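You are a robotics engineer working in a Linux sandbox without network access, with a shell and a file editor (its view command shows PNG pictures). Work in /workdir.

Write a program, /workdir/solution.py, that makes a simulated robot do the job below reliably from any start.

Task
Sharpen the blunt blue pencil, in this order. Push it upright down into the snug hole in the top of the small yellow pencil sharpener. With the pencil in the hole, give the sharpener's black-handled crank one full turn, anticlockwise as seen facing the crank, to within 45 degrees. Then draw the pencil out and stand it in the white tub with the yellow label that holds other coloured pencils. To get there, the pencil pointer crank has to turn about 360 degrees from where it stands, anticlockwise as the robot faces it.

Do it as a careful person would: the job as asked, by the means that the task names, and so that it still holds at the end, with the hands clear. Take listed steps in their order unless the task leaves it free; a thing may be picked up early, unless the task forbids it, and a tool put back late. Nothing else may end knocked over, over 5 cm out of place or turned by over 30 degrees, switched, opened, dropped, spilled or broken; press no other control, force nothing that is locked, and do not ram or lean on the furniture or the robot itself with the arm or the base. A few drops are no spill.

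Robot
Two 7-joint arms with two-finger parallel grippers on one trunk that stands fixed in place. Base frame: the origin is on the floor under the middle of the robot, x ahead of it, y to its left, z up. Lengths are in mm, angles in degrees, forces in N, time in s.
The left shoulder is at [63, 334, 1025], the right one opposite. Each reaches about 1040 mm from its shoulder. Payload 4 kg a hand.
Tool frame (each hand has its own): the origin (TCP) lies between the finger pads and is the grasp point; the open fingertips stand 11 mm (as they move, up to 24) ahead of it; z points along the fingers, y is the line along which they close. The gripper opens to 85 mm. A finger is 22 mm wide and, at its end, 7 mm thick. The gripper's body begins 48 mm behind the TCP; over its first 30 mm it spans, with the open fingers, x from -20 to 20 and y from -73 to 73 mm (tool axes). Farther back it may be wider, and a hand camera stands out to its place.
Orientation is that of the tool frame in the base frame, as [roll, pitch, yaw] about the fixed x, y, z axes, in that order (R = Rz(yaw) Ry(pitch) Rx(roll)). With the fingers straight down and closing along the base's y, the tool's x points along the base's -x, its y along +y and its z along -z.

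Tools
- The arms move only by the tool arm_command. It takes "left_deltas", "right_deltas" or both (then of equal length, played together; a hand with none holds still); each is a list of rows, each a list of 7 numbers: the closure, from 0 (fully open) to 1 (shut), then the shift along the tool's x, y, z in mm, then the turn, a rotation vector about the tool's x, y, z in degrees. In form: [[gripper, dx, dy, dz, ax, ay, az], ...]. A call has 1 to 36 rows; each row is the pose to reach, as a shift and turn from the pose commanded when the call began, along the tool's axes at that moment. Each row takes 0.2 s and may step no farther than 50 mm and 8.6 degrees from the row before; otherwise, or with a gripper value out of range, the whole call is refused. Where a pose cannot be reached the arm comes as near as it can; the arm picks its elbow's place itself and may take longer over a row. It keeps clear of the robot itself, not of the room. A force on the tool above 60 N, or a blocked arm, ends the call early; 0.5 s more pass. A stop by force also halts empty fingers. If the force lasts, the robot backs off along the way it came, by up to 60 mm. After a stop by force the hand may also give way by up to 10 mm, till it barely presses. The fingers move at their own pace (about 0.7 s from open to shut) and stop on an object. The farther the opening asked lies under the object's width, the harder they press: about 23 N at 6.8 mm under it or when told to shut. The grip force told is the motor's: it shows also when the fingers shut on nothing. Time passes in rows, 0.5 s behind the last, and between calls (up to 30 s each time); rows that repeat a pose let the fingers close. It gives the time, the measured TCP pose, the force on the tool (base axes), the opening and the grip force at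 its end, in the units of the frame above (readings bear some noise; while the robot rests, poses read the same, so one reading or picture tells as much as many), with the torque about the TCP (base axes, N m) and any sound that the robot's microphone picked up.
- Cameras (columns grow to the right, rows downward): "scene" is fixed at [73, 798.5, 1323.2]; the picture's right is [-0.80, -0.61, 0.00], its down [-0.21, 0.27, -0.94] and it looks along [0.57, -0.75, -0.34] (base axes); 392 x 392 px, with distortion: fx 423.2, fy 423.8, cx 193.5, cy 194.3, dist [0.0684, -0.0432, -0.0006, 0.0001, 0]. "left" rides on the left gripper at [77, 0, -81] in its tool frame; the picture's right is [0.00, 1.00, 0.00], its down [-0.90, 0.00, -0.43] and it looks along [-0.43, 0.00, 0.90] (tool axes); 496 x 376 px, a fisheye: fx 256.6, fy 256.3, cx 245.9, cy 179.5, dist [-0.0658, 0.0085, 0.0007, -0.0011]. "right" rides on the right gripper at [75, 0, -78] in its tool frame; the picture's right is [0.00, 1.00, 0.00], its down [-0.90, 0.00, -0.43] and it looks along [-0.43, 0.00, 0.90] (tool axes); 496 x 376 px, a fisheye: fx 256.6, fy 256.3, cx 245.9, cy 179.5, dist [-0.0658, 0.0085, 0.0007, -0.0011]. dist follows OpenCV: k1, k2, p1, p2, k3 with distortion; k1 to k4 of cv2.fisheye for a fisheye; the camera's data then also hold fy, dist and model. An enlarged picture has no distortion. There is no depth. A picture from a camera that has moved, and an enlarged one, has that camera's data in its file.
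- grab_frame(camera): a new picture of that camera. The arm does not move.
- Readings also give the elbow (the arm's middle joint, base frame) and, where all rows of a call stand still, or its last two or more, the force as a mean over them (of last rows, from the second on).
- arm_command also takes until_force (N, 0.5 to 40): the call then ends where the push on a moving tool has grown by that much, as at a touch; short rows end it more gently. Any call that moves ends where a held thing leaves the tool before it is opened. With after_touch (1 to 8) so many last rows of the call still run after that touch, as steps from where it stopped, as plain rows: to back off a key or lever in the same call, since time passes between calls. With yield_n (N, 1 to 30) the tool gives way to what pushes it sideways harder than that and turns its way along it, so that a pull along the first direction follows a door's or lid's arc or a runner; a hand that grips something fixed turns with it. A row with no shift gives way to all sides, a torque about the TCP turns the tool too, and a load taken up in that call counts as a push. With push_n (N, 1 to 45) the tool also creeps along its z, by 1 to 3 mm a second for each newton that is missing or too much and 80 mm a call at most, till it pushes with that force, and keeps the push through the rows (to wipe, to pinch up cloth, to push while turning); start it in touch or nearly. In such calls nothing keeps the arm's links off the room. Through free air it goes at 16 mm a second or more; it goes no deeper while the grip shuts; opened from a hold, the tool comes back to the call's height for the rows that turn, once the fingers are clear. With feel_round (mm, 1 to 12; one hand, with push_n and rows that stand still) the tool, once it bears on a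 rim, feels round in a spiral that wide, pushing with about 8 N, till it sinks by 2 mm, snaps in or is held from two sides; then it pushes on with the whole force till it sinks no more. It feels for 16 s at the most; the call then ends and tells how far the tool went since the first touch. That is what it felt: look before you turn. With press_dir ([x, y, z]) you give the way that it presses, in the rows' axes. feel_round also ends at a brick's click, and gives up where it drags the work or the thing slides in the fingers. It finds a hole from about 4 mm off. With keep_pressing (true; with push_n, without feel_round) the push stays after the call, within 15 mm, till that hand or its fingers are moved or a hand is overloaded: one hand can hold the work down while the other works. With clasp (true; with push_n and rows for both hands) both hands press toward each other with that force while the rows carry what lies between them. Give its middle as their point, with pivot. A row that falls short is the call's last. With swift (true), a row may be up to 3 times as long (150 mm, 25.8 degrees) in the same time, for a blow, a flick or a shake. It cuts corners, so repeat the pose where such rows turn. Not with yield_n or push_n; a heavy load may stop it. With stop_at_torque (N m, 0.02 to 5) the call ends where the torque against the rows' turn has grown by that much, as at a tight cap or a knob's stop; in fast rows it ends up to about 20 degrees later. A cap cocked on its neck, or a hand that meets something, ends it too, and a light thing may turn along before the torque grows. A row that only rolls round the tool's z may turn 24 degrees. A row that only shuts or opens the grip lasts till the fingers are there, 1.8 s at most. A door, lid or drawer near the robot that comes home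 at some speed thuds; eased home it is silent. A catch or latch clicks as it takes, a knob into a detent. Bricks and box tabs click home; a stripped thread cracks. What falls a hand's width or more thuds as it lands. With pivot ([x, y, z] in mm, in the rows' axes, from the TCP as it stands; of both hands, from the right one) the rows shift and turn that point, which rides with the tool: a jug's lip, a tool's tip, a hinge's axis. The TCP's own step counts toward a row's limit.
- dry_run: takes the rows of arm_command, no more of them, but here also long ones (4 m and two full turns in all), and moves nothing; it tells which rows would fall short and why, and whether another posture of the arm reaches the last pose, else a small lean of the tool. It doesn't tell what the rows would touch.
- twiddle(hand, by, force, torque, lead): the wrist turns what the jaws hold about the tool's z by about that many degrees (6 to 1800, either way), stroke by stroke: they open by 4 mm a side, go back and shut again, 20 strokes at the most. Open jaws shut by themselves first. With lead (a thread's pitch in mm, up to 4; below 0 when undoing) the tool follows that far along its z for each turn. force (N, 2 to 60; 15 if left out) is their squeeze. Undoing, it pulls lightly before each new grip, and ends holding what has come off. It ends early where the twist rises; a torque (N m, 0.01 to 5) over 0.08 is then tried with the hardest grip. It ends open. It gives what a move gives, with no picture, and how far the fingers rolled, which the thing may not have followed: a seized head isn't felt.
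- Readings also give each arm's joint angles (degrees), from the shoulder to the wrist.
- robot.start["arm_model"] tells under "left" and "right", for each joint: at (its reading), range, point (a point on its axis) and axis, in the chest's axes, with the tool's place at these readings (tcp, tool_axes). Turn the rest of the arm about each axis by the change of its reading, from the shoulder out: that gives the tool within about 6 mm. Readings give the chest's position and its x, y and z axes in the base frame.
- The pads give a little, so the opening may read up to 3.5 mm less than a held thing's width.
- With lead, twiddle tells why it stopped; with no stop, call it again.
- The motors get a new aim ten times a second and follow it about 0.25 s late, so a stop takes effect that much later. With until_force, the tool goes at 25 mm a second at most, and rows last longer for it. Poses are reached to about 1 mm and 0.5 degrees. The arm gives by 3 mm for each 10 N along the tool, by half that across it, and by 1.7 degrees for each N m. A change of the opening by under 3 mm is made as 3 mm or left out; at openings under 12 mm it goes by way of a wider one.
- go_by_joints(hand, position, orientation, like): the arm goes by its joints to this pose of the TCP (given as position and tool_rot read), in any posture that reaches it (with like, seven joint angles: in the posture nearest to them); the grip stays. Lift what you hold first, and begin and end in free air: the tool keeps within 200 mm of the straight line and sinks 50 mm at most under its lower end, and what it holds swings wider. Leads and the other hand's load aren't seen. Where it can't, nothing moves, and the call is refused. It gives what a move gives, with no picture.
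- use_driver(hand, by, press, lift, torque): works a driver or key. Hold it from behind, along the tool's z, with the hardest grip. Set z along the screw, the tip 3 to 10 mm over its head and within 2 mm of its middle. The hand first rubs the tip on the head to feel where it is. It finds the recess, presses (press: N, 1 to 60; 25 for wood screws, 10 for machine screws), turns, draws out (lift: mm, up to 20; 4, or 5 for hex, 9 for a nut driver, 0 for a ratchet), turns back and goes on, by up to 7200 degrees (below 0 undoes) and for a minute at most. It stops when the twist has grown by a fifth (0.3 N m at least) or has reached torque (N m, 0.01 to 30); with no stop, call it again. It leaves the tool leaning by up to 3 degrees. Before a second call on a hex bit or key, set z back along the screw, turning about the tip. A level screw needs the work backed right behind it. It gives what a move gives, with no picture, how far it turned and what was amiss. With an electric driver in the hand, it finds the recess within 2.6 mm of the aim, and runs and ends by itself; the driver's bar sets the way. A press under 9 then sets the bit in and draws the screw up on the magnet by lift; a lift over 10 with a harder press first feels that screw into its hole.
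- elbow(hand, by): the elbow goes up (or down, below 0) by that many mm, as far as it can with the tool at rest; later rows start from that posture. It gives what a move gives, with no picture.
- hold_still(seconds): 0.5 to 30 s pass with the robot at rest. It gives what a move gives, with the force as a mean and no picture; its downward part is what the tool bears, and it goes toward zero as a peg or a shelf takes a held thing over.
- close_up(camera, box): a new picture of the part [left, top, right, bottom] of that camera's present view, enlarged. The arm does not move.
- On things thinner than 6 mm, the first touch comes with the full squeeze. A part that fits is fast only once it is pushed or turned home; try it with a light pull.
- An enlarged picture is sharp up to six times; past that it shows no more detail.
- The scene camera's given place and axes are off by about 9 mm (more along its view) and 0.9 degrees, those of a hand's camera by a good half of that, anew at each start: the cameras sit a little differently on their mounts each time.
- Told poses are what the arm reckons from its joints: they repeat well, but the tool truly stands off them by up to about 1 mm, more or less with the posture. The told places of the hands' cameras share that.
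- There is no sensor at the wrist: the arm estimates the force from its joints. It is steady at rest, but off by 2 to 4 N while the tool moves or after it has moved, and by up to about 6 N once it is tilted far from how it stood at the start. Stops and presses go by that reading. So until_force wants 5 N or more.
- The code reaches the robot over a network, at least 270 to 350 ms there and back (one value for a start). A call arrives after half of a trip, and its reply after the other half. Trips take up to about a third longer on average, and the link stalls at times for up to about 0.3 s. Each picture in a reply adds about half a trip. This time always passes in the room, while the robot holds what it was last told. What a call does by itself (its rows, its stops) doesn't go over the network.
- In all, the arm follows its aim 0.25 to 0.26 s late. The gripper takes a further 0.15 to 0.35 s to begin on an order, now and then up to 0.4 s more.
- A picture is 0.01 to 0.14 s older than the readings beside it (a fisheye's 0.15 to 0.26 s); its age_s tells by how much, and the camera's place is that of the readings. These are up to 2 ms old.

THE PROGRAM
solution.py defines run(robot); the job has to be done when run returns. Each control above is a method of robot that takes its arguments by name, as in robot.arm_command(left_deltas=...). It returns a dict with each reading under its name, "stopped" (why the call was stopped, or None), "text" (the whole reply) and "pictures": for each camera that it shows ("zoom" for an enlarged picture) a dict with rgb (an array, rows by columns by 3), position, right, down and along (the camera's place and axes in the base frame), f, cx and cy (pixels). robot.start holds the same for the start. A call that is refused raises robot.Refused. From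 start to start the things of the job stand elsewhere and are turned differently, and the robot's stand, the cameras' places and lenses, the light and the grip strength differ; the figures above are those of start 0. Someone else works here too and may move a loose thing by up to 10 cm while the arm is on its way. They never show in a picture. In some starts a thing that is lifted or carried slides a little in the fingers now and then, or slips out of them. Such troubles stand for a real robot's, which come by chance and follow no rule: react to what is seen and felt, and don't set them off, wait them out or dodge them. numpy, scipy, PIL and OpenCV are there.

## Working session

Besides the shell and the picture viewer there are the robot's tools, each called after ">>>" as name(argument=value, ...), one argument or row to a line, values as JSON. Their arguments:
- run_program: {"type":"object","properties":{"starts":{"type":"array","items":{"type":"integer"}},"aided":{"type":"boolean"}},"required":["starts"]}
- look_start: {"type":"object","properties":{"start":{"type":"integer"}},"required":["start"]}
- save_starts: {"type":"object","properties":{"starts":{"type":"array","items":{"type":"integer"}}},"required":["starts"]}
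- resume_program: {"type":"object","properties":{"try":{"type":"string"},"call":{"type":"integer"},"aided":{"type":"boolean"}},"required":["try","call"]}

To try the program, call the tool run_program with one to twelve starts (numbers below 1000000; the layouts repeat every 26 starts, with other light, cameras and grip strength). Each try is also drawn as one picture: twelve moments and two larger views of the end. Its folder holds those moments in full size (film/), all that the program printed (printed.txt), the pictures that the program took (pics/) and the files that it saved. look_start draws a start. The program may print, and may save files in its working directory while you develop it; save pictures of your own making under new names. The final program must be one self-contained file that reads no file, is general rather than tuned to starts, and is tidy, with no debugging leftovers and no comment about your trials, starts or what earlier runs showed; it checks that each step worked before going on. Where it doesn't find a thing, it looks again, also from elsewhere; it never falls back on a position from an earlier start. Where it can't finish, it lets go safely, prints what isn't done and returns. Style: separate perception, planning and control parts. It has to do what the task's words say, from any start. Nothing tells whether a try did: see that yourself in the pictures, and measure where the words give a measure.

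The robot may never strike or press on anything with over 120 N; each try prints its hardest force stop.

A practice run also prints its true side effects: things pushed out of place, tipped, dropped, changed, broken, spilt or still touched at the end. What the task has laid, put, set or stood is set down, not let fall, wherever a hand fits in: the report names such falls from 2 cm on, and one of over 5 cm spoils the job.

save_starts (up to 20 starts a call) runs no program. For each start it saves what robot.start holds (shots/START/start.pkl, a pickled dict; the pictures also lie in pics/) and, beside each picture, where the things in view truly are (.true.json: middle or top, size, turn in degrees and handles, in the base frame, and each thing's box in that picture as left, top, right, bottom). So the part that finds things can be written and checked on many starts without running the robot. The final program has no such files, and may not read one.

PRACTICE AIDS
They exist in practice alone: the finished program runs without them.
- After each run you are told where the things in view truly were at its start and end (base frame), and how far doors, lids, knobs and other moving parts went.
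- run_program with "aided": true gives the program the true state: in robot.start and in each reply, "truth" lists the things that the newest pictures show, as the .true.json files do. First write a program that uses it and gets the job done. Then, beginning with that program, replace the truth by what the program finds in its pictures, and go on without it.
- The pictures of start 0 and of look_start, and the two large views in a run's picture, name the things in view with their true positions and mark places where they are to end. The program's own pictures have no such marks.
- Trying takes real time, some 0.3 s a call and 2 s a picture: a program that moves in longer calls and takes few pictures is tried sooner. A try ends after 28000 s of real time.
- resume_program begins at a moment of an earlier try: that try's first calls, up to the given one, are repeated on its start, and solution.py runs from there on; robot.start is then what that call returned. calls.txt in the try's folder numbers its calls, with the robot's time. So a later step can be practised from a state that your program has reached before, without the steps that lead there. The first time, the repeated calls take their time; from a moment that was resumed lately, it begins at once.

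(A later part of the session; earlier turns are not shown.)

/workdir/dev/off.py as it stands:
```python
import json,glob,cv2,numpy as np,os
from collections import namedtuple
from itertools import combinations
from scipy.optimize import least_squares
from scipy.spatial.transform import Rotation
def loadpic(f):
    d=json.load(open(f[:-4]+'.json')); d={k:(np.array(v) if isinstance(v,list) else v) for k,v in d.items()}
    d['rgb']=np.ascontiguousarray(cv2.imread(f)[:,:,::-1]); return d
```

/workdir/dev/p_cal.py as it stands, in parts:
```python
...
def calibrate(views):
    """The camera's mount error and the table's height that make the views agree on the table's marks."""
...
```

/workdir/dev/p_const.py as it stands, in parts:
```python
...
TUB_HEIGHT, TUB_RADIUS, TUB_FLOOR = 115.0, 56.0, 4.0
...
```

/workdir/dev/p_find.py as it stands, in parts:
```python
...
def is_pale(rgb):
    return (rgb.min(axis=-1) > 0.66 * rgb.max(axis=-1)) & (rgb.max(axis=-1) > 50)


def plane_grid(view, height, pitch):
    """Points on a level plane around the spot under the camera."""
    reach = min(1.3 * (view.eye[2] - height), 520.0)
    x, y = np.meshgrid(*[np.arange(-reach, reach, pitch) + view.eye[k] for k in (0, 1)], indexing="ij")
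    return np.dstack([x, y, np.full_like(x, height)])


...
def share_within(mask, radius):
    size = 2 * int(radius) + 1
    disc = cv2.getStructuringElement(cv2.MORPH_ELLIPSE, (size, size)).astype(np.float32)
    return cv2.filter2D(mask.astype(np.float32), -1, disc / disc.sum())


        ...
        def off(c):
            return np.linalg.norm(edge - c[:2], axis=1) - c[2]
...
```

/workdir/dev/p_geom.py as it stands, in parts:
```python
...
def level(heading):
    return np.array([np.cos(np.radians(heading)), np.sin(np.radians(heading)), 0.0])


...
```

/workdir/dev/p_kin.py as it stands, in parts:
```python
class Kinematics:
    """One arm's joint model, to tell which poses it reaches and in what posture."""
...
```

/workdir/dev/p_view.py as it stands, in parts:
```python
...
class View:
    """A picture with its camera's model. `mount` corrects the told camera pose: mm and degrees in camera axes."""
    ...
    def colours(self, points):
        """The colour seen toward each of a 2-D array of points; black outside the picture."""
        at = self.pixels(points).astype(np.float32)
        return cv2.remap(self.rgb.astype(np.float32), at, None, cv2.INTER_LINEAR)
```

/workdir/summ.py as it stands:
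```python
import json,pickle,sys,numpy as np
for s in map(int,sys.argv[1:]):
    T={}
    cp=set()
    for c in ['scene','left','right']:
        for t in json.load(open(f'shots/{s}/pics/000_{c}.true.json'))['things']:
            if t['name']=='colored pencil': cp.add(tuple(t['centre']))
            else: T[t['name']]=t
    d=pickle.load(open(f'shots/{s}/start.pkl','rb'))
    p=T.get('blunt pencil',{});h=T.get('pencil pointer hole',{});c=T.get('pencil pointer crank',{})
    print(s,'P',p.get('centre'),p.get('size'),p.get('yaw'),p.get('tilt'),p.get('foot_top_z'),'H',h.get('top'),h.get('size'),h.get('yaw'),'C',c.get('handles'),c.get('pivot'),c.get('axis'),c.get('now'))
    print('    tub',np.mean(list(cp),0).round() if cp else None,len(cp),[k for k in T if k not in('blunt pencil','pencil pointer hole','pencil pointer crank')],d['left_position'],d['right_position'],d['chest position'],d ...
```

```bash
cd /workdir; cat dev/t5.py dev/lib0.py dev/mont.py; ls runs/008_start16 runs/008_start16/pics; cat runs/008_start16/calls.txt | head -50; ls shots | head -30
```

```text
exec(open('dev/off.py').read())
for f in ('p_const','p_geom','p_view','p_cal','p_find'): exec(open(f'dev/{f}.py').read())
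import sys,time
np.set_printoptions(suppress=True,precision=2,linewidth=200)
DBG=lambda *a:None
def marks(view,grid):
    rgb=view.colours(grid); g=np.log(rgb[...,0]+rgb[...,1]+20)
    ok=(rgb[...,0]>90)&(rgb[...,0]-rgb[...,2]>0.15*rgb[...,0])
    ok=cv2.erode(cv2.morphologyEx(ok.astype(np.uint8),cv2.MORPH_CLOSE,np.ones((9,9))),np.ones((31,31)))
    return cv2.GaussianBlur(g,(0,0),0.8)-cv2.GaussianBlur(g,(0,0),3),ok
def patch_pairs(views,z,reach):
    c=np.mean([v.eye for v in views],0)
    x,y=np.meshgrid(np.arange(-350,350.)+c[0]+100,np.arange(-400,400.)+c[1],indexing='ij'); grid=np.dstack([x,y,np.full_like(x,z)])
    M=[marks(v,grid) for v in views]; pairs=[]; h=12
    for i,j in combinations(range(len(views)),2):
        ok=M[i][1]&M[j][1]; ok[:h+reach]=0;ok[-h-reach-1:]=0;ok[:,:h+reach]=0;ok[:,-h-reach-1:]=0
        pts=cv2.goodFeaturesToTrack(M[i][0],400,0.002,12,mask=ok,blockSize=7)
        A,B=[],[]
        for cc,r in ([] if pts is None else pts[:,0].astype(int)):
            s=cv2.matchTemplate(M[j][0][r-h-reach:r+h+reach+1,cc-h-reach:cc+h+reach+1],M[i][0][r-h:r+h+1,cc-h:cc+h+1],cv2.TM_CCOEFF_NORMED)
            a,b=np.unravel_index(s.argmax(),s.shape)
            if s[a,b]<0.6 or min(a,b)==0 or max(a,b)==2*reach: continue
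            da=.5*(s[a-1,b]-s[a+1,b])/(s[a-1,b]+s[a+1,b]-2*s[a,b]); db=.5*(s[a,b-1]-s[a,b+1])/(s[a,b-1]+s[a,b+1]-2*s[a,b])
            A.append(grid[r,cc]); B.append(grid[r,cc]+[a+da-reach,b+db-reach,0])
        if A: pairs.append((i,j,views[i].pixels(np.array(A)),views[j].pixels(np.array(B))))
    return pairs
def fit(pics,pairs,x0,intr=False,poses=0):
    n=len(pics)
    def mk(x):
        out=[]
        for k,p in enumerate(pics):
            p=dict(p)
            if intr: p['f']*=1+x[7]/100;p['fy']*=1+x[7]/100;p['cx']+=x[8];p['cy']+=x[9];p['dist']=p['dist']+[x[10]/100,0,0,0]
            out.append(View(p,x[:6]+(x[11+6*k:17+6*k] if poses else 0)))
        return out
    def gaps(x):
        s=mk(x); return np.vstack([s[j].onto(b,x[6])-s[i].onto(a,x[6]) for i,j,a,b in pairs])[:,:2]
    pri=np.r_[[.03]*3,[.3]*3,0,[.01]*4,np.tile([.3/.4]*3+[.3/.04]*3,n)]
    x=np.r_[x0,np.zeros(4+6*n)]
    x=least_squares(lambda y:np.r_[gaps(y).ravel(),y*pri],x,loss='cauchy',f_scale=.5).x
    return x,np.median(np.linalg.norm(gaps(x),axis=1))
if __name__=='__main__':
 for r in sys.argv[1:]:
  if not os.path.exists(r+'/truth.json'): continue
  T=json.load(open(r+'/truth.json'))
  fs=sorted(glob.glob(f'{r}/pics/*_right.png'))[1:5]; pics=[loadpic(f) for f in fs]
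  m,z=calibrate([View(p) for p in pics])
  pairs=patch_pairs([View(p,m) for p in pics],z,8)
  print(r,[len(p[2]) for p in pairs])
  zp=[loadpic(f) for f in sorted(glob.glob(f'{r}/pics/*_zoom.png'))][:3]
  for intr,poses in((0,0),(1,0),(0,1)):
    x,e=fit(pics,pairs,np.r_[m,z],intr,poses)
    zs=[View(p,x[:6]) for p in zp]
    H=np.array([*T['hole'],905.]); hs=[find_hole(v,H) for v in zs[:3]]
    h=meeting_point(np.array([v.eye for v in zs[:3]]),hs)
    print('  ',x[:11] if intr else x[:7],'res %.2f'%e,'hole',h-H)
import numpy as np, cv2, pickle, time
from scipy.spatial.transform import Rotation as Rot
def unit(v):
    v=np.asarray(v,float); return v/np.linalg.norm(v)
def frame(z,x):
    z=unit(z); x=np.asarray(x,float); x=unit(x-z*(x@z)); return np.column_stack([x,np.cross(z,x),z])
def rot(axis,deg): return Rot.from_rotvec(unit(axis)*np.radians(deg)).as_matrix()
DOWN=frame([0,0,-1],[-1,0,0])
CAM=np.array([76.,0,-80]); 
def cam_pose(pos,target,up):
    a=unit(np.asarray(target,float)-pos); Rc=frame(a,up)
    R=Rc@rot([0,1,0],25.55)
    return np.asarray(pos,float)-R@CAM,R
def project(pic,P):
    P=np.atleast_2d(P)-pic['position']; x=P@pic['right'];y=P@pic['down'];z=P@pic['along']
    if pic.get('model')=='fisheye':
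        r=np.hypot(x,y)+1e-9;t=np.arctan2(r,z);k=pic['dist'];td=t*(1+k[0]*t**2+k[1]*t**4+k[2]*t**6+k[3]*t**8)
        u,v=x/r*td,y/r*td
    else:
        u,v=x/z,y/z
        if pic.get('model')=='radial':
            k=pic['dist'];r2=u*u+v*v;g=1+k[0]*r2+k[1]*r2**2+k[4]*r2**3
            u,v=u*g+2*k[2]*u*v+k[3]*(r2+2*u*u),v*g+k[2]*(r2+2*v*v)+2*k[3]*u*v
    return np.c_[pic['f']*u+pic['cx'],pic.get('fy',pic['f'])*v+pic['cy']]
class B:
    def __init__(s,robot):
        s.r=robot; s.last=robot.start; s.grip={'left':0.,'right':0.}; s.n=0; s.log=[]
    def pose(s,h):
        return np.array(s.last[h+'_position'],float),Rot.from_euler('xyz',s.last[h+'_tool_rot'],degrees=True).as_matrix()
    def show(s,h,tag=''):
        l=s.last; print(tag,h,'t',l['clock'],l[h+'_position'],l[h+'_tool_rot'],'F',l[h+'_contact_force'],'T',l[h+'_wrist_torque'],'w',l[h+'_width'],l[h+'_finger_force'],'J',l[h+'_joint angles'],l['stopped'])
    def rows(s,h,poses):
        p0,R0=s.pose(h)
        return [[s.grip[h],*(R0.T@(p-p0)),*Rot.from_matrix(R0.T@R).as_rotvec(degrees=True)] for p,R in poses]
    def line(s,a,b,step=40,ang=8):
        rv=Rot.from_matrix(a[1].T@b[1]).as_rotvec()
        n=int(max(1,np.ceil(np.linalg.norm(b[0]-a[0])/step),np.ceil(np.degrees(np.linalg.norm(rv))/ang)))
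        return [(a[0]+(b[0]-a[0])*t,a[1]@Rot.from_rotvec(rv*t).as_matrix()) for t in np.arange(1,n+1)/n]
    def play(s,h,poses,**kw):
        for i in range(0,len(poses),36):
            s.last=s.r.arm_command(**{h+'_deltas':[[float(x) for x in r] for r in s.rows(h,poses[i:i+36])]},**kw)
            if s.last['stopped']: print('STOP',s.last['stopped']); break
        return s.last
    def move(s,h,p,R=None,step=40,ang=8,**kw):
        a=s.pose(h); R=a[1] if R is None else R
        s.play(h,s.line(a,(np.asarray(p,float),R),step,ang),**kw); s.show(h,'move'); return s.last
    def setgrip(s,h,g):
        s.grip[h]=g; s.last=s.r.arm_command(**{h+'_deltas':[[g,0,0,0,0,0,0]]}); s.show(h,'grip')
    def save(s,pic,name):
        cv2.imwrite(name+'.png',pic['rgb'][:,:,::-1]); pickle.dump(pic,open(name+'.pkl','wb')); return pic
    def grab(s,c,name):
        r=s.r.grab_frame(camera=c); return s.save(r['pictures'][c],name)
    def zoom(s,c,pic,P,half,name):
        u,v=project(pic,P)[0]
        r=s.r.close_up(camera=c,box=[int(u-half),int(v-half),int(u+half),int(v+half)]); p=r['pictures']['zoom']
        print('zoom',name,u,v,{k:(x if k!='rgb' else x.shape) for k,x in p.items()})
        return s.save(p,name)
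import sys,cv2,numpy as np
out,cols,size=sys.argv[1],int(sys.argv[2]),int(sys.argv[3])
ims=[]
for f in sys.argv[4:]:
    im=cv2.imread(f)
    if im is None: print('missing',f); continue
    k=size/max(im.shape[:2]); im=cv2.resize(im,None,fx=k,fy=k,interpolation=cv2.INTER_AREA if k<1 else cv2.INTER_CUBIC)
    c=np.zeros((size,size,3),np.uint8); c[:im.shape[0],:im.shape[1]]=im[:size,:size]
    cv2.putText(c,'/'.join(f.split('/')[-2:])[-34:],(3,14),0,.45,(0,0,255),1); ims.append(c)
while len(ims)%cols: ims.append(np.zeros((size,size,3),np.uint8))
cv2.imwrite(out,np.vstack([np.hstack(ims[i:i+cols]) for i in range(0,len(ims),cols)]))
runs/008_start16:
calls.txt
film
film.png
pics
printed.txt
solution.py
truth.json

runs/008_start16/pics:
000_left.json
000_left.png
000_right.json
000_right.png
000_scene.json
000_scene.png
003_left.json
003_left.png
007_left.json
007_left.png
010_left.json
010_left.png
014_left.json
014_left.png
019_right.json
019_right.png
022_right.json
022_right.png
026_right.json
026_right.png
030_right.json
030_right.png
035_zoom.json
035_zoom.png
039_zoom.json
039_zoom.png
044_zoom.json
044_zoom.png
048_zoom.json
048_zoom.png
1 0.3 s dry_run
2 3.1 s arm_command
3 3.4 s grab_frame
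4 4.0 s dry_run
5 8.0 s arm_command
6 8.3 s grab_frame
7 8.9 s dry_run
8 12.1 s arm_command
9 12.4 s grab_frame
10 12.9 s dry_run
11 16.2 s arm_command
12 16.5 s grab_frame
13 18.5 s elbow
14 18.9 s dry_run
15 22.1 s arm_command
16 22.5 s grab_frame
17 23.0 s dry_run
18 27.0 s arm_command
19 27.3 s grab_frame
20 27.9 s dry_run
21 31.1 s arm_command
22 31.4 s grab_frame
23 31.9 s dry_run
24 35.2 s arm_command
25 35.6 s grab_frame
26 38.1 s elbow
27 38.5 s dry_run
28 41.5 s arm_command
29 41.8 s close_up
30 42.3 s dry_run
31 47.2 s arm_command
32 47.5 s close_up
33 48.0 s dry_run
34 58.2 s go_by_joints
35 59.5 s hold_still
36 59.9 s close_up
37 60.4 s dry_run
38 66.7 s arm_command
39 67.0 s close_up
0
1
10
11
12
13
14
15
16
17
18
19
2
20
21
22
23
24
25
3
4
5
6
7
8
9
```

View /workdir/start0/pics/000_scene.png

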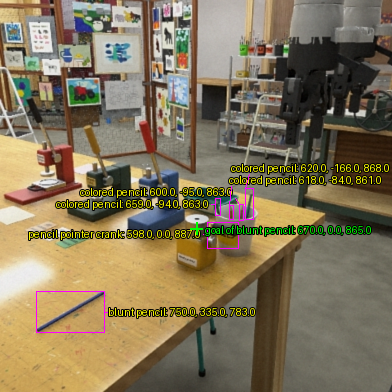

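```bash
cd /workdir; python3 dev/mont.py /tmp/m.jpg 4 420 runs/008_start2/pics/0{03,07,10,14}_left.png $(ls runs/008_start2/pics/*_right.png | tail -4) runs/008_start2/pics/*zoom.png; for s in 0 1 2 3 4 5 6 7 8 9 10 11 12 13 14 15 16 17 18 19 20 21 22 23 24 25; do ls shots/$s | head -0; done; ls shots/0 shots/0/pics; python3 summ.py 2>/dev/null | head -40
```

```text
missing runs/008_start2/pics/003_left.png
missing runs/008_start2/pics/007_left.png
missing runs/008_start2/pics/010_left.png
missing runs/008_start2/pics/014_left.png
shots/0:
pics
start.pkl

shots/0/pics:
000_left.json
000_left.png
000_left.true.json
000_right.json
000_right.png
000_right.true.json
000_scene.json
000_scene.png
000_scene.true.json[ WARN:0@0.012] global loadsave.cpp:275 findDecoder imread_('runs/008_start2/pics/003_left.png'): can't open/read file: check file path/integrity
[ WARN:0@0.012] global loadsave.cpp:275 findDecoder imread_('runs/008_start2/pics/007_left.png'): can't open/read file: check file path/integrity
[ WARN:0@0.012] global loadsave.cpp:275 findDecoder imread_('runs/008_start2/pics/010_left.png'): can't open/read file: check file path/integrity
[ WARN:0@0.012] global loadsave.cpp:275 findDecoder imread_('runs/008_start2/pics/014_left.png'): can't open/read file: check file path/integrity
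```

View /tmp/m.jpg

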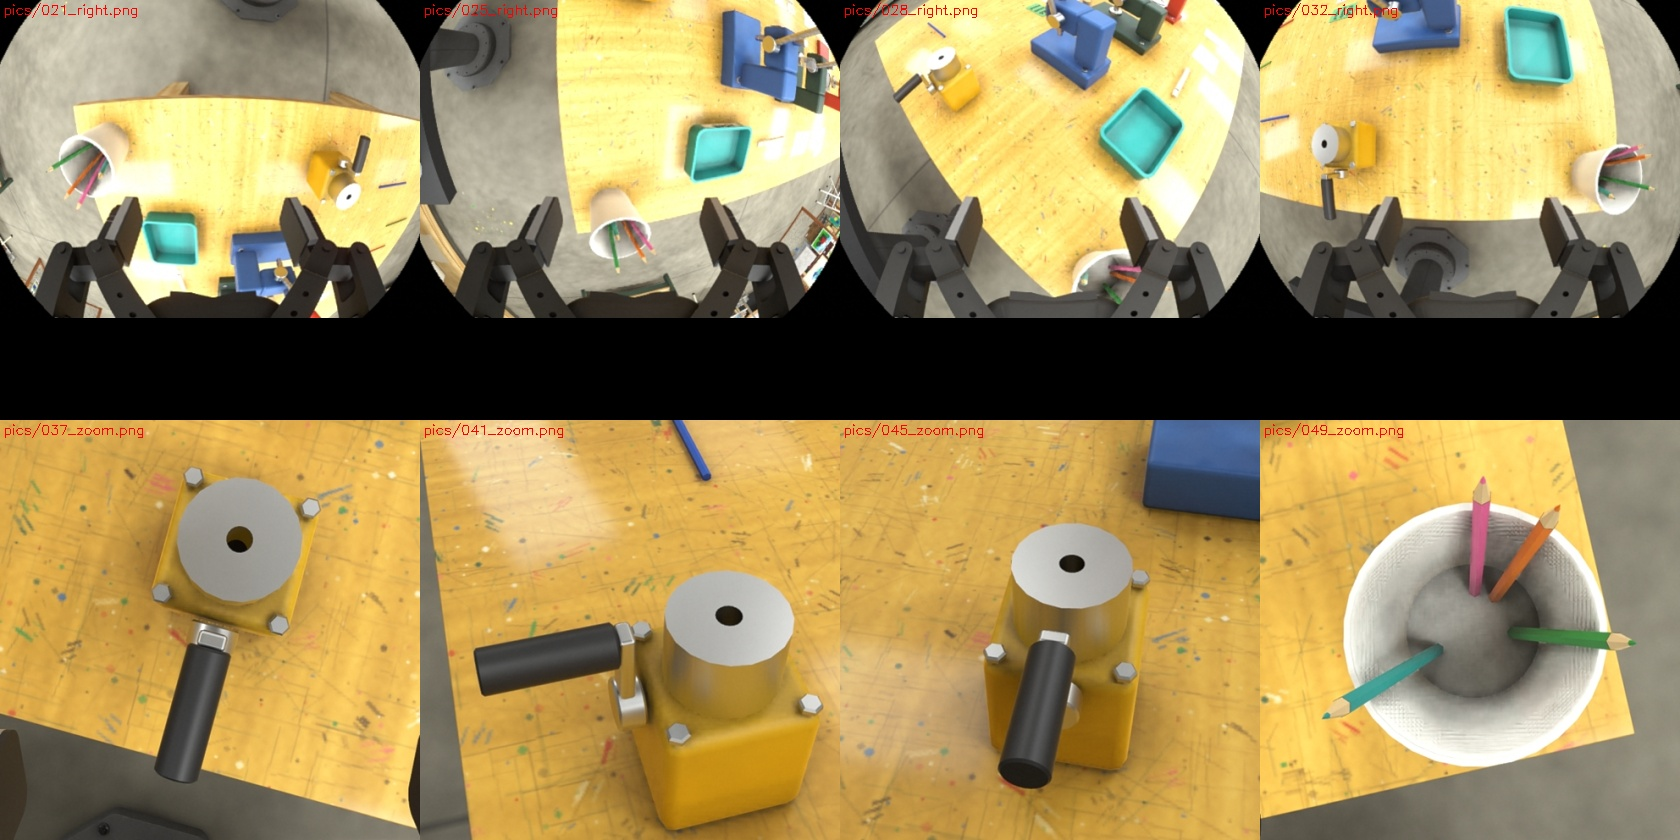

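```bash
cd /workdir; python3 - <<'E'
import json,glob
for s in (0,2):
  seen=set()
  for f in sorted(glob.glob(f'shots/{s}/pics/*.true.json')):
    d=json.load(open(f))
    for t in (d if isinstance(d,list) else d.get('things',d)):
        k=(t['name'],str(t.get('centre') or t.get('top')))
        if k in seen: continue
        seen.add(k); print(s,{a:b for a,b in t.items() if a!='box'})
E
python3 - <<'E'
import json,glob,pickle,numpy as np
for s in range(26):
  o={}
  for f in sorted(glob.glob(f'/workdir/shots/{s}/pics/*.true.json')):
    d=json.load(open(f))
    for t in (d if isinstance(d,list) else d.get('things',d)):
        if t['name'] in('pencil tub','table pencils'): o['tub']=(t.get('centre') or t['top'])[:2]
        if t['name']=='pencil pointer hole': o['hole']=t['top'][:2]
        if t['name']=='blunt pencil' and t['centre'][0]<880: o['pencil']=t['centre'][:2]
  st=pickle.load(open(f'/workdir/shots/{s}/start.pkl','rb'))
  print(s,o,np.round(np.subtract(o.get('tub',[0,0]),o.get('hole',[0,0]))),st['chest position'],st['left_position'],st['right_position'])
E
```

```text
0 {'name': 'blunt pencil', 'centre': [750.0, 335.0, 783.0], 'size': [8.0, 7.0, 170.0], 'yaw': -180.0, 'tilt': 90, 'foot_top_z': [780.0, 787.0]}
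0 {'name': 'pencil pointer hole', 'top': [670.0, 0.0, 865.0], 'size': [13.0, 13.0], 'yaw': -180.0}
0 {'name': 'pencil pointer crank', 'centre': [598.0, 0.0, 887.0], 'handles': [[580.0, 0.0, 900.0]], 'moves': 'turns', 'axis': [-1.0, 0.0, 0.0], 'pivot': [628.0, 0.0, 855.0], 'now': 0.0, 'shut_open': [0.0, 360.0]}
0 {'name': 'colored pencil', 'centre': [600.0, -95.0, 863.0], 'size': [8.0, 7.0, 161.0], 'yaw': -133.0, 'tilt': 12, 'foot_top_z': [784.0, 943.0]}
0 {'name': 'colored pencil', 'centre': [618.0, -84.0, 861.0], 'size': [8.0, 7.0, 157.0], 'yaw': -164.0, 'tilt': 12, 'foot_top_z': [784.0, 939.0]}
0 {'name': 'colored pencil', 'centre': [620.0, -166.0, 868.0], 'size': [8.0, 7.0, 171.0], 'yaw': -14.0, 'tilt': 12, 'foot_top_z': [784.0, 953.0]}
0 {'name': 'colored pencil', 'centre': [659.0, -94.0, 863.0], 'size': [8.0, 7.0, 160.0], 'yaw': 137.0, 'tilt': 12, 'foot_top_z': [784.0, 941.0]}
2 {'name': 'blunt pencil', 'centre': [750.0, 335.0, 783.0], 'size': [8.0, 7.0, 170.0], 'yaw': 180.0, 'tilt': 90, 'foot_top_z': [780.0, 787.0]}
2 {'name': 'pencil pointer hole', 'top': [670.0, 0.0, 865.0], 'size': [13.0, 13.0], 'yaw': 180.0}
2 {'name': 'pencil pointer crank', 'centre': [598.0, 0.0, 887.0], 'handles': [[580.0, 0.0, 900.0]], 'moves': 'turns', 'axis': [-1.0, 0.0, 0.0], 'pivot': [628.0, 0.0, 855.0], 'now': 0.0, 'shut_open': [0.0, 360.0]}
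2 {'name': 'table pencils', 'top': [615.0, -466.0, 784.0], 'size': [62.0, 62.0], 'yaw': 15.0}
2 {'name': 'colored pencil', 'centre': [604.0, -425.0, 868.0], 'size': [8.0, 7.0, 171.0], 'yaw': -165.0, 'tilt': 12, 'foot_top_z': [784.0, 953.0]}
0 {'pencil': [750.0, 335.0], 'hole': [670.0, 0.0]} [-670.    0.] [0.0, -0.1, 1024.7] [344.9, 149.9, 1185.5] [363.1, -100.9, 1197.1]
1 {'pencil': [700.0, 335.0], 'hole': [620.0, 0.0], 'tub': [583.0, -476.0]} [ -37. -476.] [0.0, 0.2, 1024.8] [423.3, 178.7, 1129.9] [352.7, -130.7, 1212.0]
2 {'pencil': [750.0, 335.0], 'hole': [670.0, 0.0], 'tub': [615.0, -466.0]} [ -55. -466.] [-0.2, 0.1, 1024.7] [324.9, 558.9, 1166.2] [428.0, -168.6, 1130.2]
3 {'pencil': [750.0, 385.0], 'hole': [670.0, 50.0], 'tub': [646.0, -446.0]} [ -24. -496.] [0.1, -0.1, 1025.0] [302.5, 575.9, 1130.3] [344.8, -150.1, 1207.3]
4 {'pencil': [750.0, 335.0], 'hole': [670.0, 0.0], 'tub': [698.0, -492.0]} [  28. -492.] [-0.0, -0.0, 1024.9] [416.4, 193.3, 1130.1] [348.8, -139.1, 1179.2]
5 {'pencil': [750.0, 285.0], 'hole': [670.0, -50.0], 'tub': [661.0, -415.0]} [  -9. -365.] [-0.3, -0.1, 1024.7] [334.2, 547.0, 1179.5] [329.2, -182.0, 1218.7]
6 {'pencil': [750.0, 335.0], 'hole': [670.0, 0.0]} [-670.    0.] [-0.1, -0.1, 1024.8] [349.1, 139.8, 1205.1] [353.5, -128.4, 1207.2]
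7 {'pencil': [700.0, 385.0], 'hole': [620.0, 50.0], 'tub': [609.0, -124.0]} [ -11. -174.] [0.0, -0.2, 1024.7] [317.6, 202.2, 1206.9] [446.7, -106.1, 1130.4]
8 {'pencil': [700.0, 335.0], 'hole': [620.0, 0.0], 'tub': [572.0, -284.0]} [ -48. -284.] [0.2, -0.0, 1024.7] [418.9, 189.3, 1159.0] [348.0, -142.9, 1170.3]
9 {'pencil': [700.0, 335.0], 'hole': [620.0, 0.0], 'tub': [535.0, -297.0]} [ -85. -297.] [0.1, -0.1, 1024.7] [311.2, 573.3, 1174.5] [421.5, -185.3, 1130.1]
10 {'pencil': [750.0, 285.0], 'hole': [670.0, -50.0]} [-670.   50.] [0.0, 0.0, 1024.9] [352.9, 130.5, 1197.9] [345.5, -146.8, 1187.8]
11 {'pencil': [750.0, 335.0], 'hole': [670.0, 0.0], 'tub': [600.0, -476.0]} [ -70. -476.] [-0.0, -0.0, 1024.7] [443.2, 124.9, 1130.4] [396.1, -233.3, 1153.7]
12 {'pencil': [700.0, 285.0], 'hole': [620.0, -50.0], 'tub': [553.0, -364.0]} [ -67. -314.] [-0.1, 0.1, 1024.8] [443.6, 120.1, 1130.2] [323.3, -193.4, 1220.8]
13 {'pencil': [750.0, 335.0], 'hole': [670.0, 0.0], 'tub': [661.0, -408.0]} [  -9. -408.] [0.1, 0.1, 1024.8] [320.2, 563.9, 1179.4] [351.5, -135.0, 1206.5]
14 {'pencil': [700.0, 335.0], 'hole': [620.0, 0.0]} [-620.    0.] [-0.0, 0.0, 1024.6] [349.8, 138.8, 1174.8] [353.7, -127.3, 1178.4]
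15 {'pencil': [750.0, 335.0], 'hole': [670.0, 0.0], 'tub': [578.0, -358.0]} [ -92. -358.] [-0.1, 0.0, 1024.9] [417.8, 191.9, 1130.3] [343.8, -153.5, 1175.2]
16 {'pencil': [700.0, 335.0], 'hole': [620.0, 0.0]} [-620.    0.] [0.0, 0.1, 1024.9] [389.6, 244.1, 1183.6] [348.2, -144.6, 1212.6]
17 {'pencil': [750.0, 385.0], 'hole': [670.0, 50.0], 'tub': [659.0, -398.0]} [ -11. -448.] [-0.0, -0.0, 1024.9] [418.7, 190.1, 1160.7] [443.0, -123.4, 1130.4]
18 {'pencil': [750.0, 335.0], 'hole': [670.0, 0.0], 'tub': [733.0, -500.0]} [  63. -500.] [-0.1, -0.1, 1024.7] [350.1, 137.7, 1209.4] [346.1, -147.9, 1210.3]
19 {'pencil': [750.0, 335.0], 'hole': [670.0, 0.0], 'tub': [584.0, -434.0]} [ -86. -434.] [-0.0, -0.0, 1024.7] [419.5, 188.0, 1130.1] [346.5, -145.9, 1161.3]
20 {'pencil': [750.0, 385.0], 'hole': [670.0, 50.0]} [-670.  -50.] [-0.3, 0.1, 1024.8] [343.6, 151.9, 1188.5] [368.3, -76.0, 1185.5]
21 {'pencil': [700.0, 335.0], 'hole': [620.0, 0.0], 'tub': [554.0, -193.0]} [ -66. -193.] [0.1, -0.0, 1024.7] [403.3, 220.8, 1177.2] [362.3, -101.4, 1193.3]
22 {'pencil': [750.0, 385.0], 'hole': [670.0, 50.0], 'tub': [651.0, -415.0]} [ -19. -465.] [-0.1, -0.1, 1024.7] [410.5, 206.9, 1129.7] [358.9, -113.4, 1152.0]
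23 {'pencil': [750.0, 385.0], 'hole': [670.0, 50.0], 'tub': [726.0, -140.0]} [  56. -190.] [0.0, 0.0, 1024.9] [341.4, 158.1, 1218.8] [443.9, -121.8, 1130.3]
24 {'pencil': [750.0, 335.0], 'hole': [670.0, 0.0], 'tub': [672.0, -112.0]} [   2. -112.] [-0.1, -0.0, 1024.7] [412.6, 203.3, 1130.0] [436.2, -146.3, 1129.8]
25 {'pencil': [700.0, 335.0], 'hole': [620.0, 0.0]} [-620.    0.] [0.2, 0.1, 1024.7] [325.0, 189.4, 1196.7] [358.6, -113.7, 1188.0]
```

```bash
cd /workdir; cat > dev/t6.py <<'E'
exec(open('dev/off.py').read())
for f in ('p_const','p_geom','p_view','p_cal','p_find'): exec(open(f'dev/{f}.py').read())
import sys,time,pickle
np.set_printoptions(suppress=True,precision=2,linewidth=200)
DBG=lambda *a:None
def ring_votes(rgb,radius,gap):
    blue=np.log(cv2.GaussianBlur(rgb[...,2],(0,0),0.7)+30); pale=is_pale(rgb)
    votes=np.zeros_like(blue)
    for heading in np.arange(0,360,7.5):
        def at(image,r):
            x,y,_=r*level(heading); return np.roll(image,(-round(x),-round(y)),axis=(0,1))
        ridge=at(blue,radius)-np.maximum(at(blue,radius-gap),at(blue,radius+gap))
        votes+=np.clip(ridge/0.06,-0.5,1)*at(pale,radius)
    return votes/48
def spot_tub(view,table):
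    grid=plane_grid(view,table+TUB_HEIGHT,1.5); rgb=view.colours(grid)
    s=ring_votes(rgb,54.8/1.5,6/1.5)*share_within(is_pale(rgb),50/1.5)
    return grid,s
if not os.path.exists('/tmp/cal.pkl'):
    C={}
    for r in sorted(glob.glob('runs/008_*')):
        if not os.path.exists(r+'/truth.json'): continue
        for side in('left','right'):
            fs=sorted(glob.glob(f'{r}/pics/*_{side}.png'))[1:5]
            C[r,side]=(fs,)+calibrate([View(loadpic(f)) for f in fs])
    pickle.dump(C,open('/tmp/cal.pkl','wb'))
C=pickle.load(open('/tmp/cal.pkl','rb'))
for (r,side),(fs,m,z) in C.items():
    T=json.load(open(r+'/truth.json')); out=[]
    for f in fs:
        t=time.time(); g,s=spot_tub(View(loadpic(f),m),z); near=np.linalg.norm(g[...,:2]-T['tub'],axis=-1)<10; far=np.linalg.norm(g[...,:2]-T['tub'],axis=-1)>20
        out.append('%.2f/%.2f'%(s[near].max() if near.any() else -1,s[far].max()))
    print(r,side,T['tub'],T['hole'],out,'%.2f'%(time.time()-t))
E
python3 dev/t6.py
python3 - <<'E'
import json,glob,numpy as np
for s in (0,6,10,14,16,20,24,25):
  P=set()
  for f in sorted(glob.glob(f'/workdir/shots/{s}/pics/*.true.json')):
    d=json.load(open(f))
    for t in (d if isinstance(d,list) else d.get('things',d)):
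        if t['name']=='colored pencil': P.add(tuple(t['centre'][:2]))
        if t['name']=='pencil pointer hole': h=t['top'][:2]
  P=np.array(list(P))
  if len(P)>=3:
    c=np.linalg.lstsq(np.c_[2*P,np.ones(len(P))],(P**2).sum(1),rcond=None)[0][:2]; print(s,c.round(),(c-h).round(),np.degrees(np.arctan2(*(P-c).T[::-1])).round())
  else: print(s,P,h)
E
```

```text
runs/008_start16 left [673.0, -148.0] [620.0, 0.0] ['-1.00/0.06', '0.00/0.04', '-1.00/0.07', '-1.00/0.27'] 0.12
runs/008_start16 right [673.0, -148.0] [620.0, 0.0] ['0.61/0.08', '0.86/0.08', '0.56/0.07', '0.82/0.07'] 0.13
runs/008_start2 left [615.0, -466.0] [670.0, 0.0] ['-1.00/0.07', '-1.00/0.09', '-1.00/0.10', '-1.00/0.06'] 0.13
runs/008_start2 right [615.0, -466.0] [670.0, 0.0] ['0.45/0.05', '0.46/0.08', '0.21/0.14', '0.63/0.09'] 0.13
runs/008_start21 left [554.0, -193.0] [620.0, 0.0] ['-1.00/0.07', '0.00/0.06', '-1.00/0.09', '-1.00/0.09'] 0.13
runs/008_start21 right [554.0, -193.0] [620.0, 0.0] ['0.61/0.06', '0.69/0.08', '0.41/0.09', '0.63/0.08'] 0.12
runs/008_start23 left [726.0, -140.0] [670.0, 50.0] ['-1.00/0.07', '0.00/0.07', '-1.00/0.08', '-1.00/0.09'] 0.12
runs/008_start23 right [726.0, -140.0] [670.0, 50.0] ['0.42/0.06', '0.68/0.06', '0.25/0.12', '0.49/0.11'] 0.12
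runs/008_start25 left [723.0, -143.0] [620.0, 0.0] ['-1.00/0.06', '-0.00/0.07', '-1.00/0.07', '0.34/0.36'] 0.13
runs/008_start25 right [723.0, -143.0] [620.0, 0.0] ['0.42/0.06', '0.71/0.08', '0.61/0.11', '0.78/0.08'] 0.13
runs/008_start3 left [646.0, -446.0] [670.0, 50.0] ['-1.00/0.09', '-1.00/0.11', '-1.00/0.09', '-1.00/0.09'] 0.12
runs/008_start3 right [646.0, -446.0] [670.0, 50.0] ['0.45/0.10', '0.57/0.08', '0.13/0.11', '0.70/0.08'] 0.13
runs/008_start7 left [609.0, -124.0] [620.0, 50.0] ['-1.00/0.17', '-0.00/0.05', '-1.00/0.07', '0.44/0.09'] 0.14
runs/008_start7 right [609.0, -124.0] [620.0, 50.0] ['0.65/0.07', '0.55/0.10', '0.51/0.06', '0.56/0.11'] 0.13
0 [ 630. -125.] [ -40. -125.] [ 106. -104.   47.  135.]
6 [] [670.0, 0.0]
10 [ 595. -281.] [ -75. -231.] [-118.  154. -148.]
14 [[ 627. -290.]
 [ 664. -217.]] [620.0, 0.0]
16 [] [620.0, 0.0]
20 [[ 648. -206.]] [670.0, 50.0]
24 [ 672. -113.] [   2. -113.] [166. -72. 136.  78.]
25 [] [620.0, 0.0]
```

```bash
cd /workdir; mkdir -p dev/old; cp dev/p_*.py dev/old/; python3 - <<'E'
exec(open('dev/off.py').read())
for f in ('p_const','p_geom','p_kin'): exec(open(f'dev/{f}.py').read())
import pickle
st=pickle.load(open('shots/0/start.pkl','rb'))
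for s in('left','right'):
    k=Kinematics(st,s); print(k.shoulder,k.span,k.wrist_to_tcp,k.low,k.high)
print(st.keys())
E
grep -h -i -m3 "short\|STOP" runs/00[3-8]*/printed.txt | head; ls runs/006_start0 runs/006_start0/film
```

```text
[  63.   334.3 1024.7] 735.2200559483997 309.5000161550884 [-175. -126. -175.    2. -175. -117. -175.] [175. 126. 175. 145. 175. 117. 175.]
[  62.9 -334.6 1024.7] 735.2589403244866 309.5000161550884 [-175. -126. -175.    2. -175. -117. -175.] [175. 126. 175. 145. 175. 117. 175.]
dict_keys(['stopped', 'text', 'clock', 'left_position', 'left_tool_rot', 'left_contact_force', 'left_wrist_torque', 'left_width', 'left_finger_force', 'left_joint angles', 'left_elbow', 'right_position', 'right_tool_rot', 'right_contact_force', 'right_wrist_torque', 'right_width', 'right_finger_force', 'right_joint angles', 'right_elbow', 'chest position', 'chest axes', 'pictures', 'arm_model'])
chest axes: [[1.0, 0.0, 0.0], [0.0, 1.0, 0.0], [0.0, 0.0, 1.0]] [] ['stopped', 'text', 'clock', 'left_position', 'left_tool_rot', 'left_contact_force', 'left_wrist_torque', 'left_width', 'left_finger_force', 'left_joint angles', 'left_elbow', 'right_position', 'right_tool_rot', 'right_contact_force', 'right_wrist_torque', 'right_width', 'right_finger_force', 'right_joint angles', 'right_elbow', "left joints allow a turn about the tool's z of", 'chest position', 'chest axes', 'truth', 'pictures']
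left hand would fall short: row 1 (row 1: joint 4 at its end (1 is at the shoulder); short by 280.0 mm and 0.0 degrees; no clear posture reaches the last pose from here)
STOP stopped in row 10 (left hand): the force on the tool changed by as much as was asked; the commanded pose now lies on the row's line, as far along as the tool got
move left t 20.2 [750.8, 306.0, 803.6] [180.0, 0.0, -90.0] F [-0.7, -1.0, 1.8] T [0.07, -0.06, 0.08] w 25.1 0.2 J [7.8, 67.1, 21.1, 38.1, -19.9, 76.9, 95.4] stopped in row 10 (left hand): the force on the tool changed by as much as was asked; the commanded pose now lies on the row's line, as far along as the tool got
STOP stopped in row 24 (left hand): the force on the tool changed by as much as was asked; the commanded pose now lies on the row's line, as far along as the tool got
move left t 50.5 [669.9, 21.2, 979.9] [-7.7, -89.9, 97.5] F [-0.3, 0.4, -0.6] T [-0.12, 0.18, 0.01] w 6.8 23.5 J [-8.9, 67.8, -18.9, 67.4, -76.2, 79.4, 132.6] stopped in row 24 (left hand): the force on the tool changed by as much as was asked; the commanded pose now lies on the row's line, as far along as the tool got
{'stopped': None, 'text': 'every row is in reach', 'every row is in reach': '', 'truth': [{'name': 'blunt pencil', 'centre': [750.0, 335.0, 783.0], 'size': [8.0, 7.0, 170.0], 'yaw': -180.0, 'tilt': 90, 'foot_top_z': [780.0, 787.0]}, {'name': 'pencil pointer hole', 'top': [670.0, 0.0, 865.0], 'size': [13.0, 13.0], 'yaw': -180.0}, {'name': 'pencil pointer crank', 'centre': [598.0, 0.0, 887.0], 'handles': [[580.0, 0.0, 900.0]], 'moves': 'turns', 'axis': [-1.0, 0.0, 0.0], 'pivot': [628.0, 0.0, 855.0], 'now': 0.0, 'shut_open': [0.0, 360.0]}, {'name': 'table pencils', 'top': [630.0, -124.0, 784.0], 'size': [62.0, 62.0], 'yaw': 167.0}, {'name': 'colored pencil',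 'centre': [620.0, -166.0, 868.0], 'size': [8.0, 7.0, 171.0], 'yaw': -14.0, 'tilt': 12, 'foot_top_z': [784.0, 953.0]}, {'name': 'pencil tub', 'centre': [630.0, -124.0, 838.0], 'size': [112.0, 112.0, 115.0], 'yaw': 167.0, 'tilt': 0, 'foot_top_z': [780.0, 895.0]}, {'name': 'colored pencil', 'centre': [600.0, -95.0, 863.0], 'size': [8.0, 7.0, 161.0], 'yaw': -133.0, 'tilt': 12, 'foot_top_z': [784.0, 943.0]}, {'name': 'colored pencil', 'centre': [659.0, -94.0, 863.0], 'size': [8.0, 7.0, 160.0], 'yaw': 137.0, 'tilt': 12, 'foot_top_z': [784.0, 941.0]}, {'name': 'colored pencil', 'centre': [618.0, -84.0, 861.0], 'size': [8.0, 7.0, 157.0], 'yaw': -164.0, 'tilt': 12, 'foot_top_z': [784.0, 939.0]}, {'name': 'finished tray', 'centre': [870.0, -350.0, 802.0], 'size': [160.0, 120.0, 45.0], 'yaw': -180.0, 'tilt': 0, 'foot_top_z': [780.0, 825.0]}, {'name': 'eyelet press lever', 'centre': [874.0, -61.0, 1026.0], 'handles': [[874.0, -41.0, 1082.0]], 'moves': 'turns', 'axis': [-1.0, 0.0, 0.0], 'pivot': [874.0, -100.0, 917.0], 'now': -0.0, 'shut_open': [0.0, 65.0]}, {'name': 'eyelet press ram', 'centre': [910.0, -80.0, 914.0], 'moves': 'slides', 'axis': [0.0, 0.0, -1.0], 'now': -0.0, 'shut_open': [0.0, 20.0]}], 'pictures': {}}
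runs/006_start0:
calls.txt
e_c060.pkl
e_c060.png
e_c150.pkl
e_c150.png
e_c240.pkl
e_c240.png
e_c330.pkl
e_c330.png
e_r0.pkl
e_r0.png
e_r1.pkl
e_r1.png
e_r2.pkl
e_r2.png
e_r3.pkl
e_r3.png
e_r4.pkl
e_r4.png
e_r5.pkl
e_r5.png
e_r6.pkl
e_r6.png
e_r7.pkl
e_r7.png
film
film.png
pics
printed.txt
solution.py

runs/006_start0/film:
00_0s.png
01_12s.png
02_17s.png
03_31s.png
04_37s.png
05_51s.png
06_56s.png
07_70s.png
08_76s.png
09_89s.png
10_96s.png
11_102s.png
```

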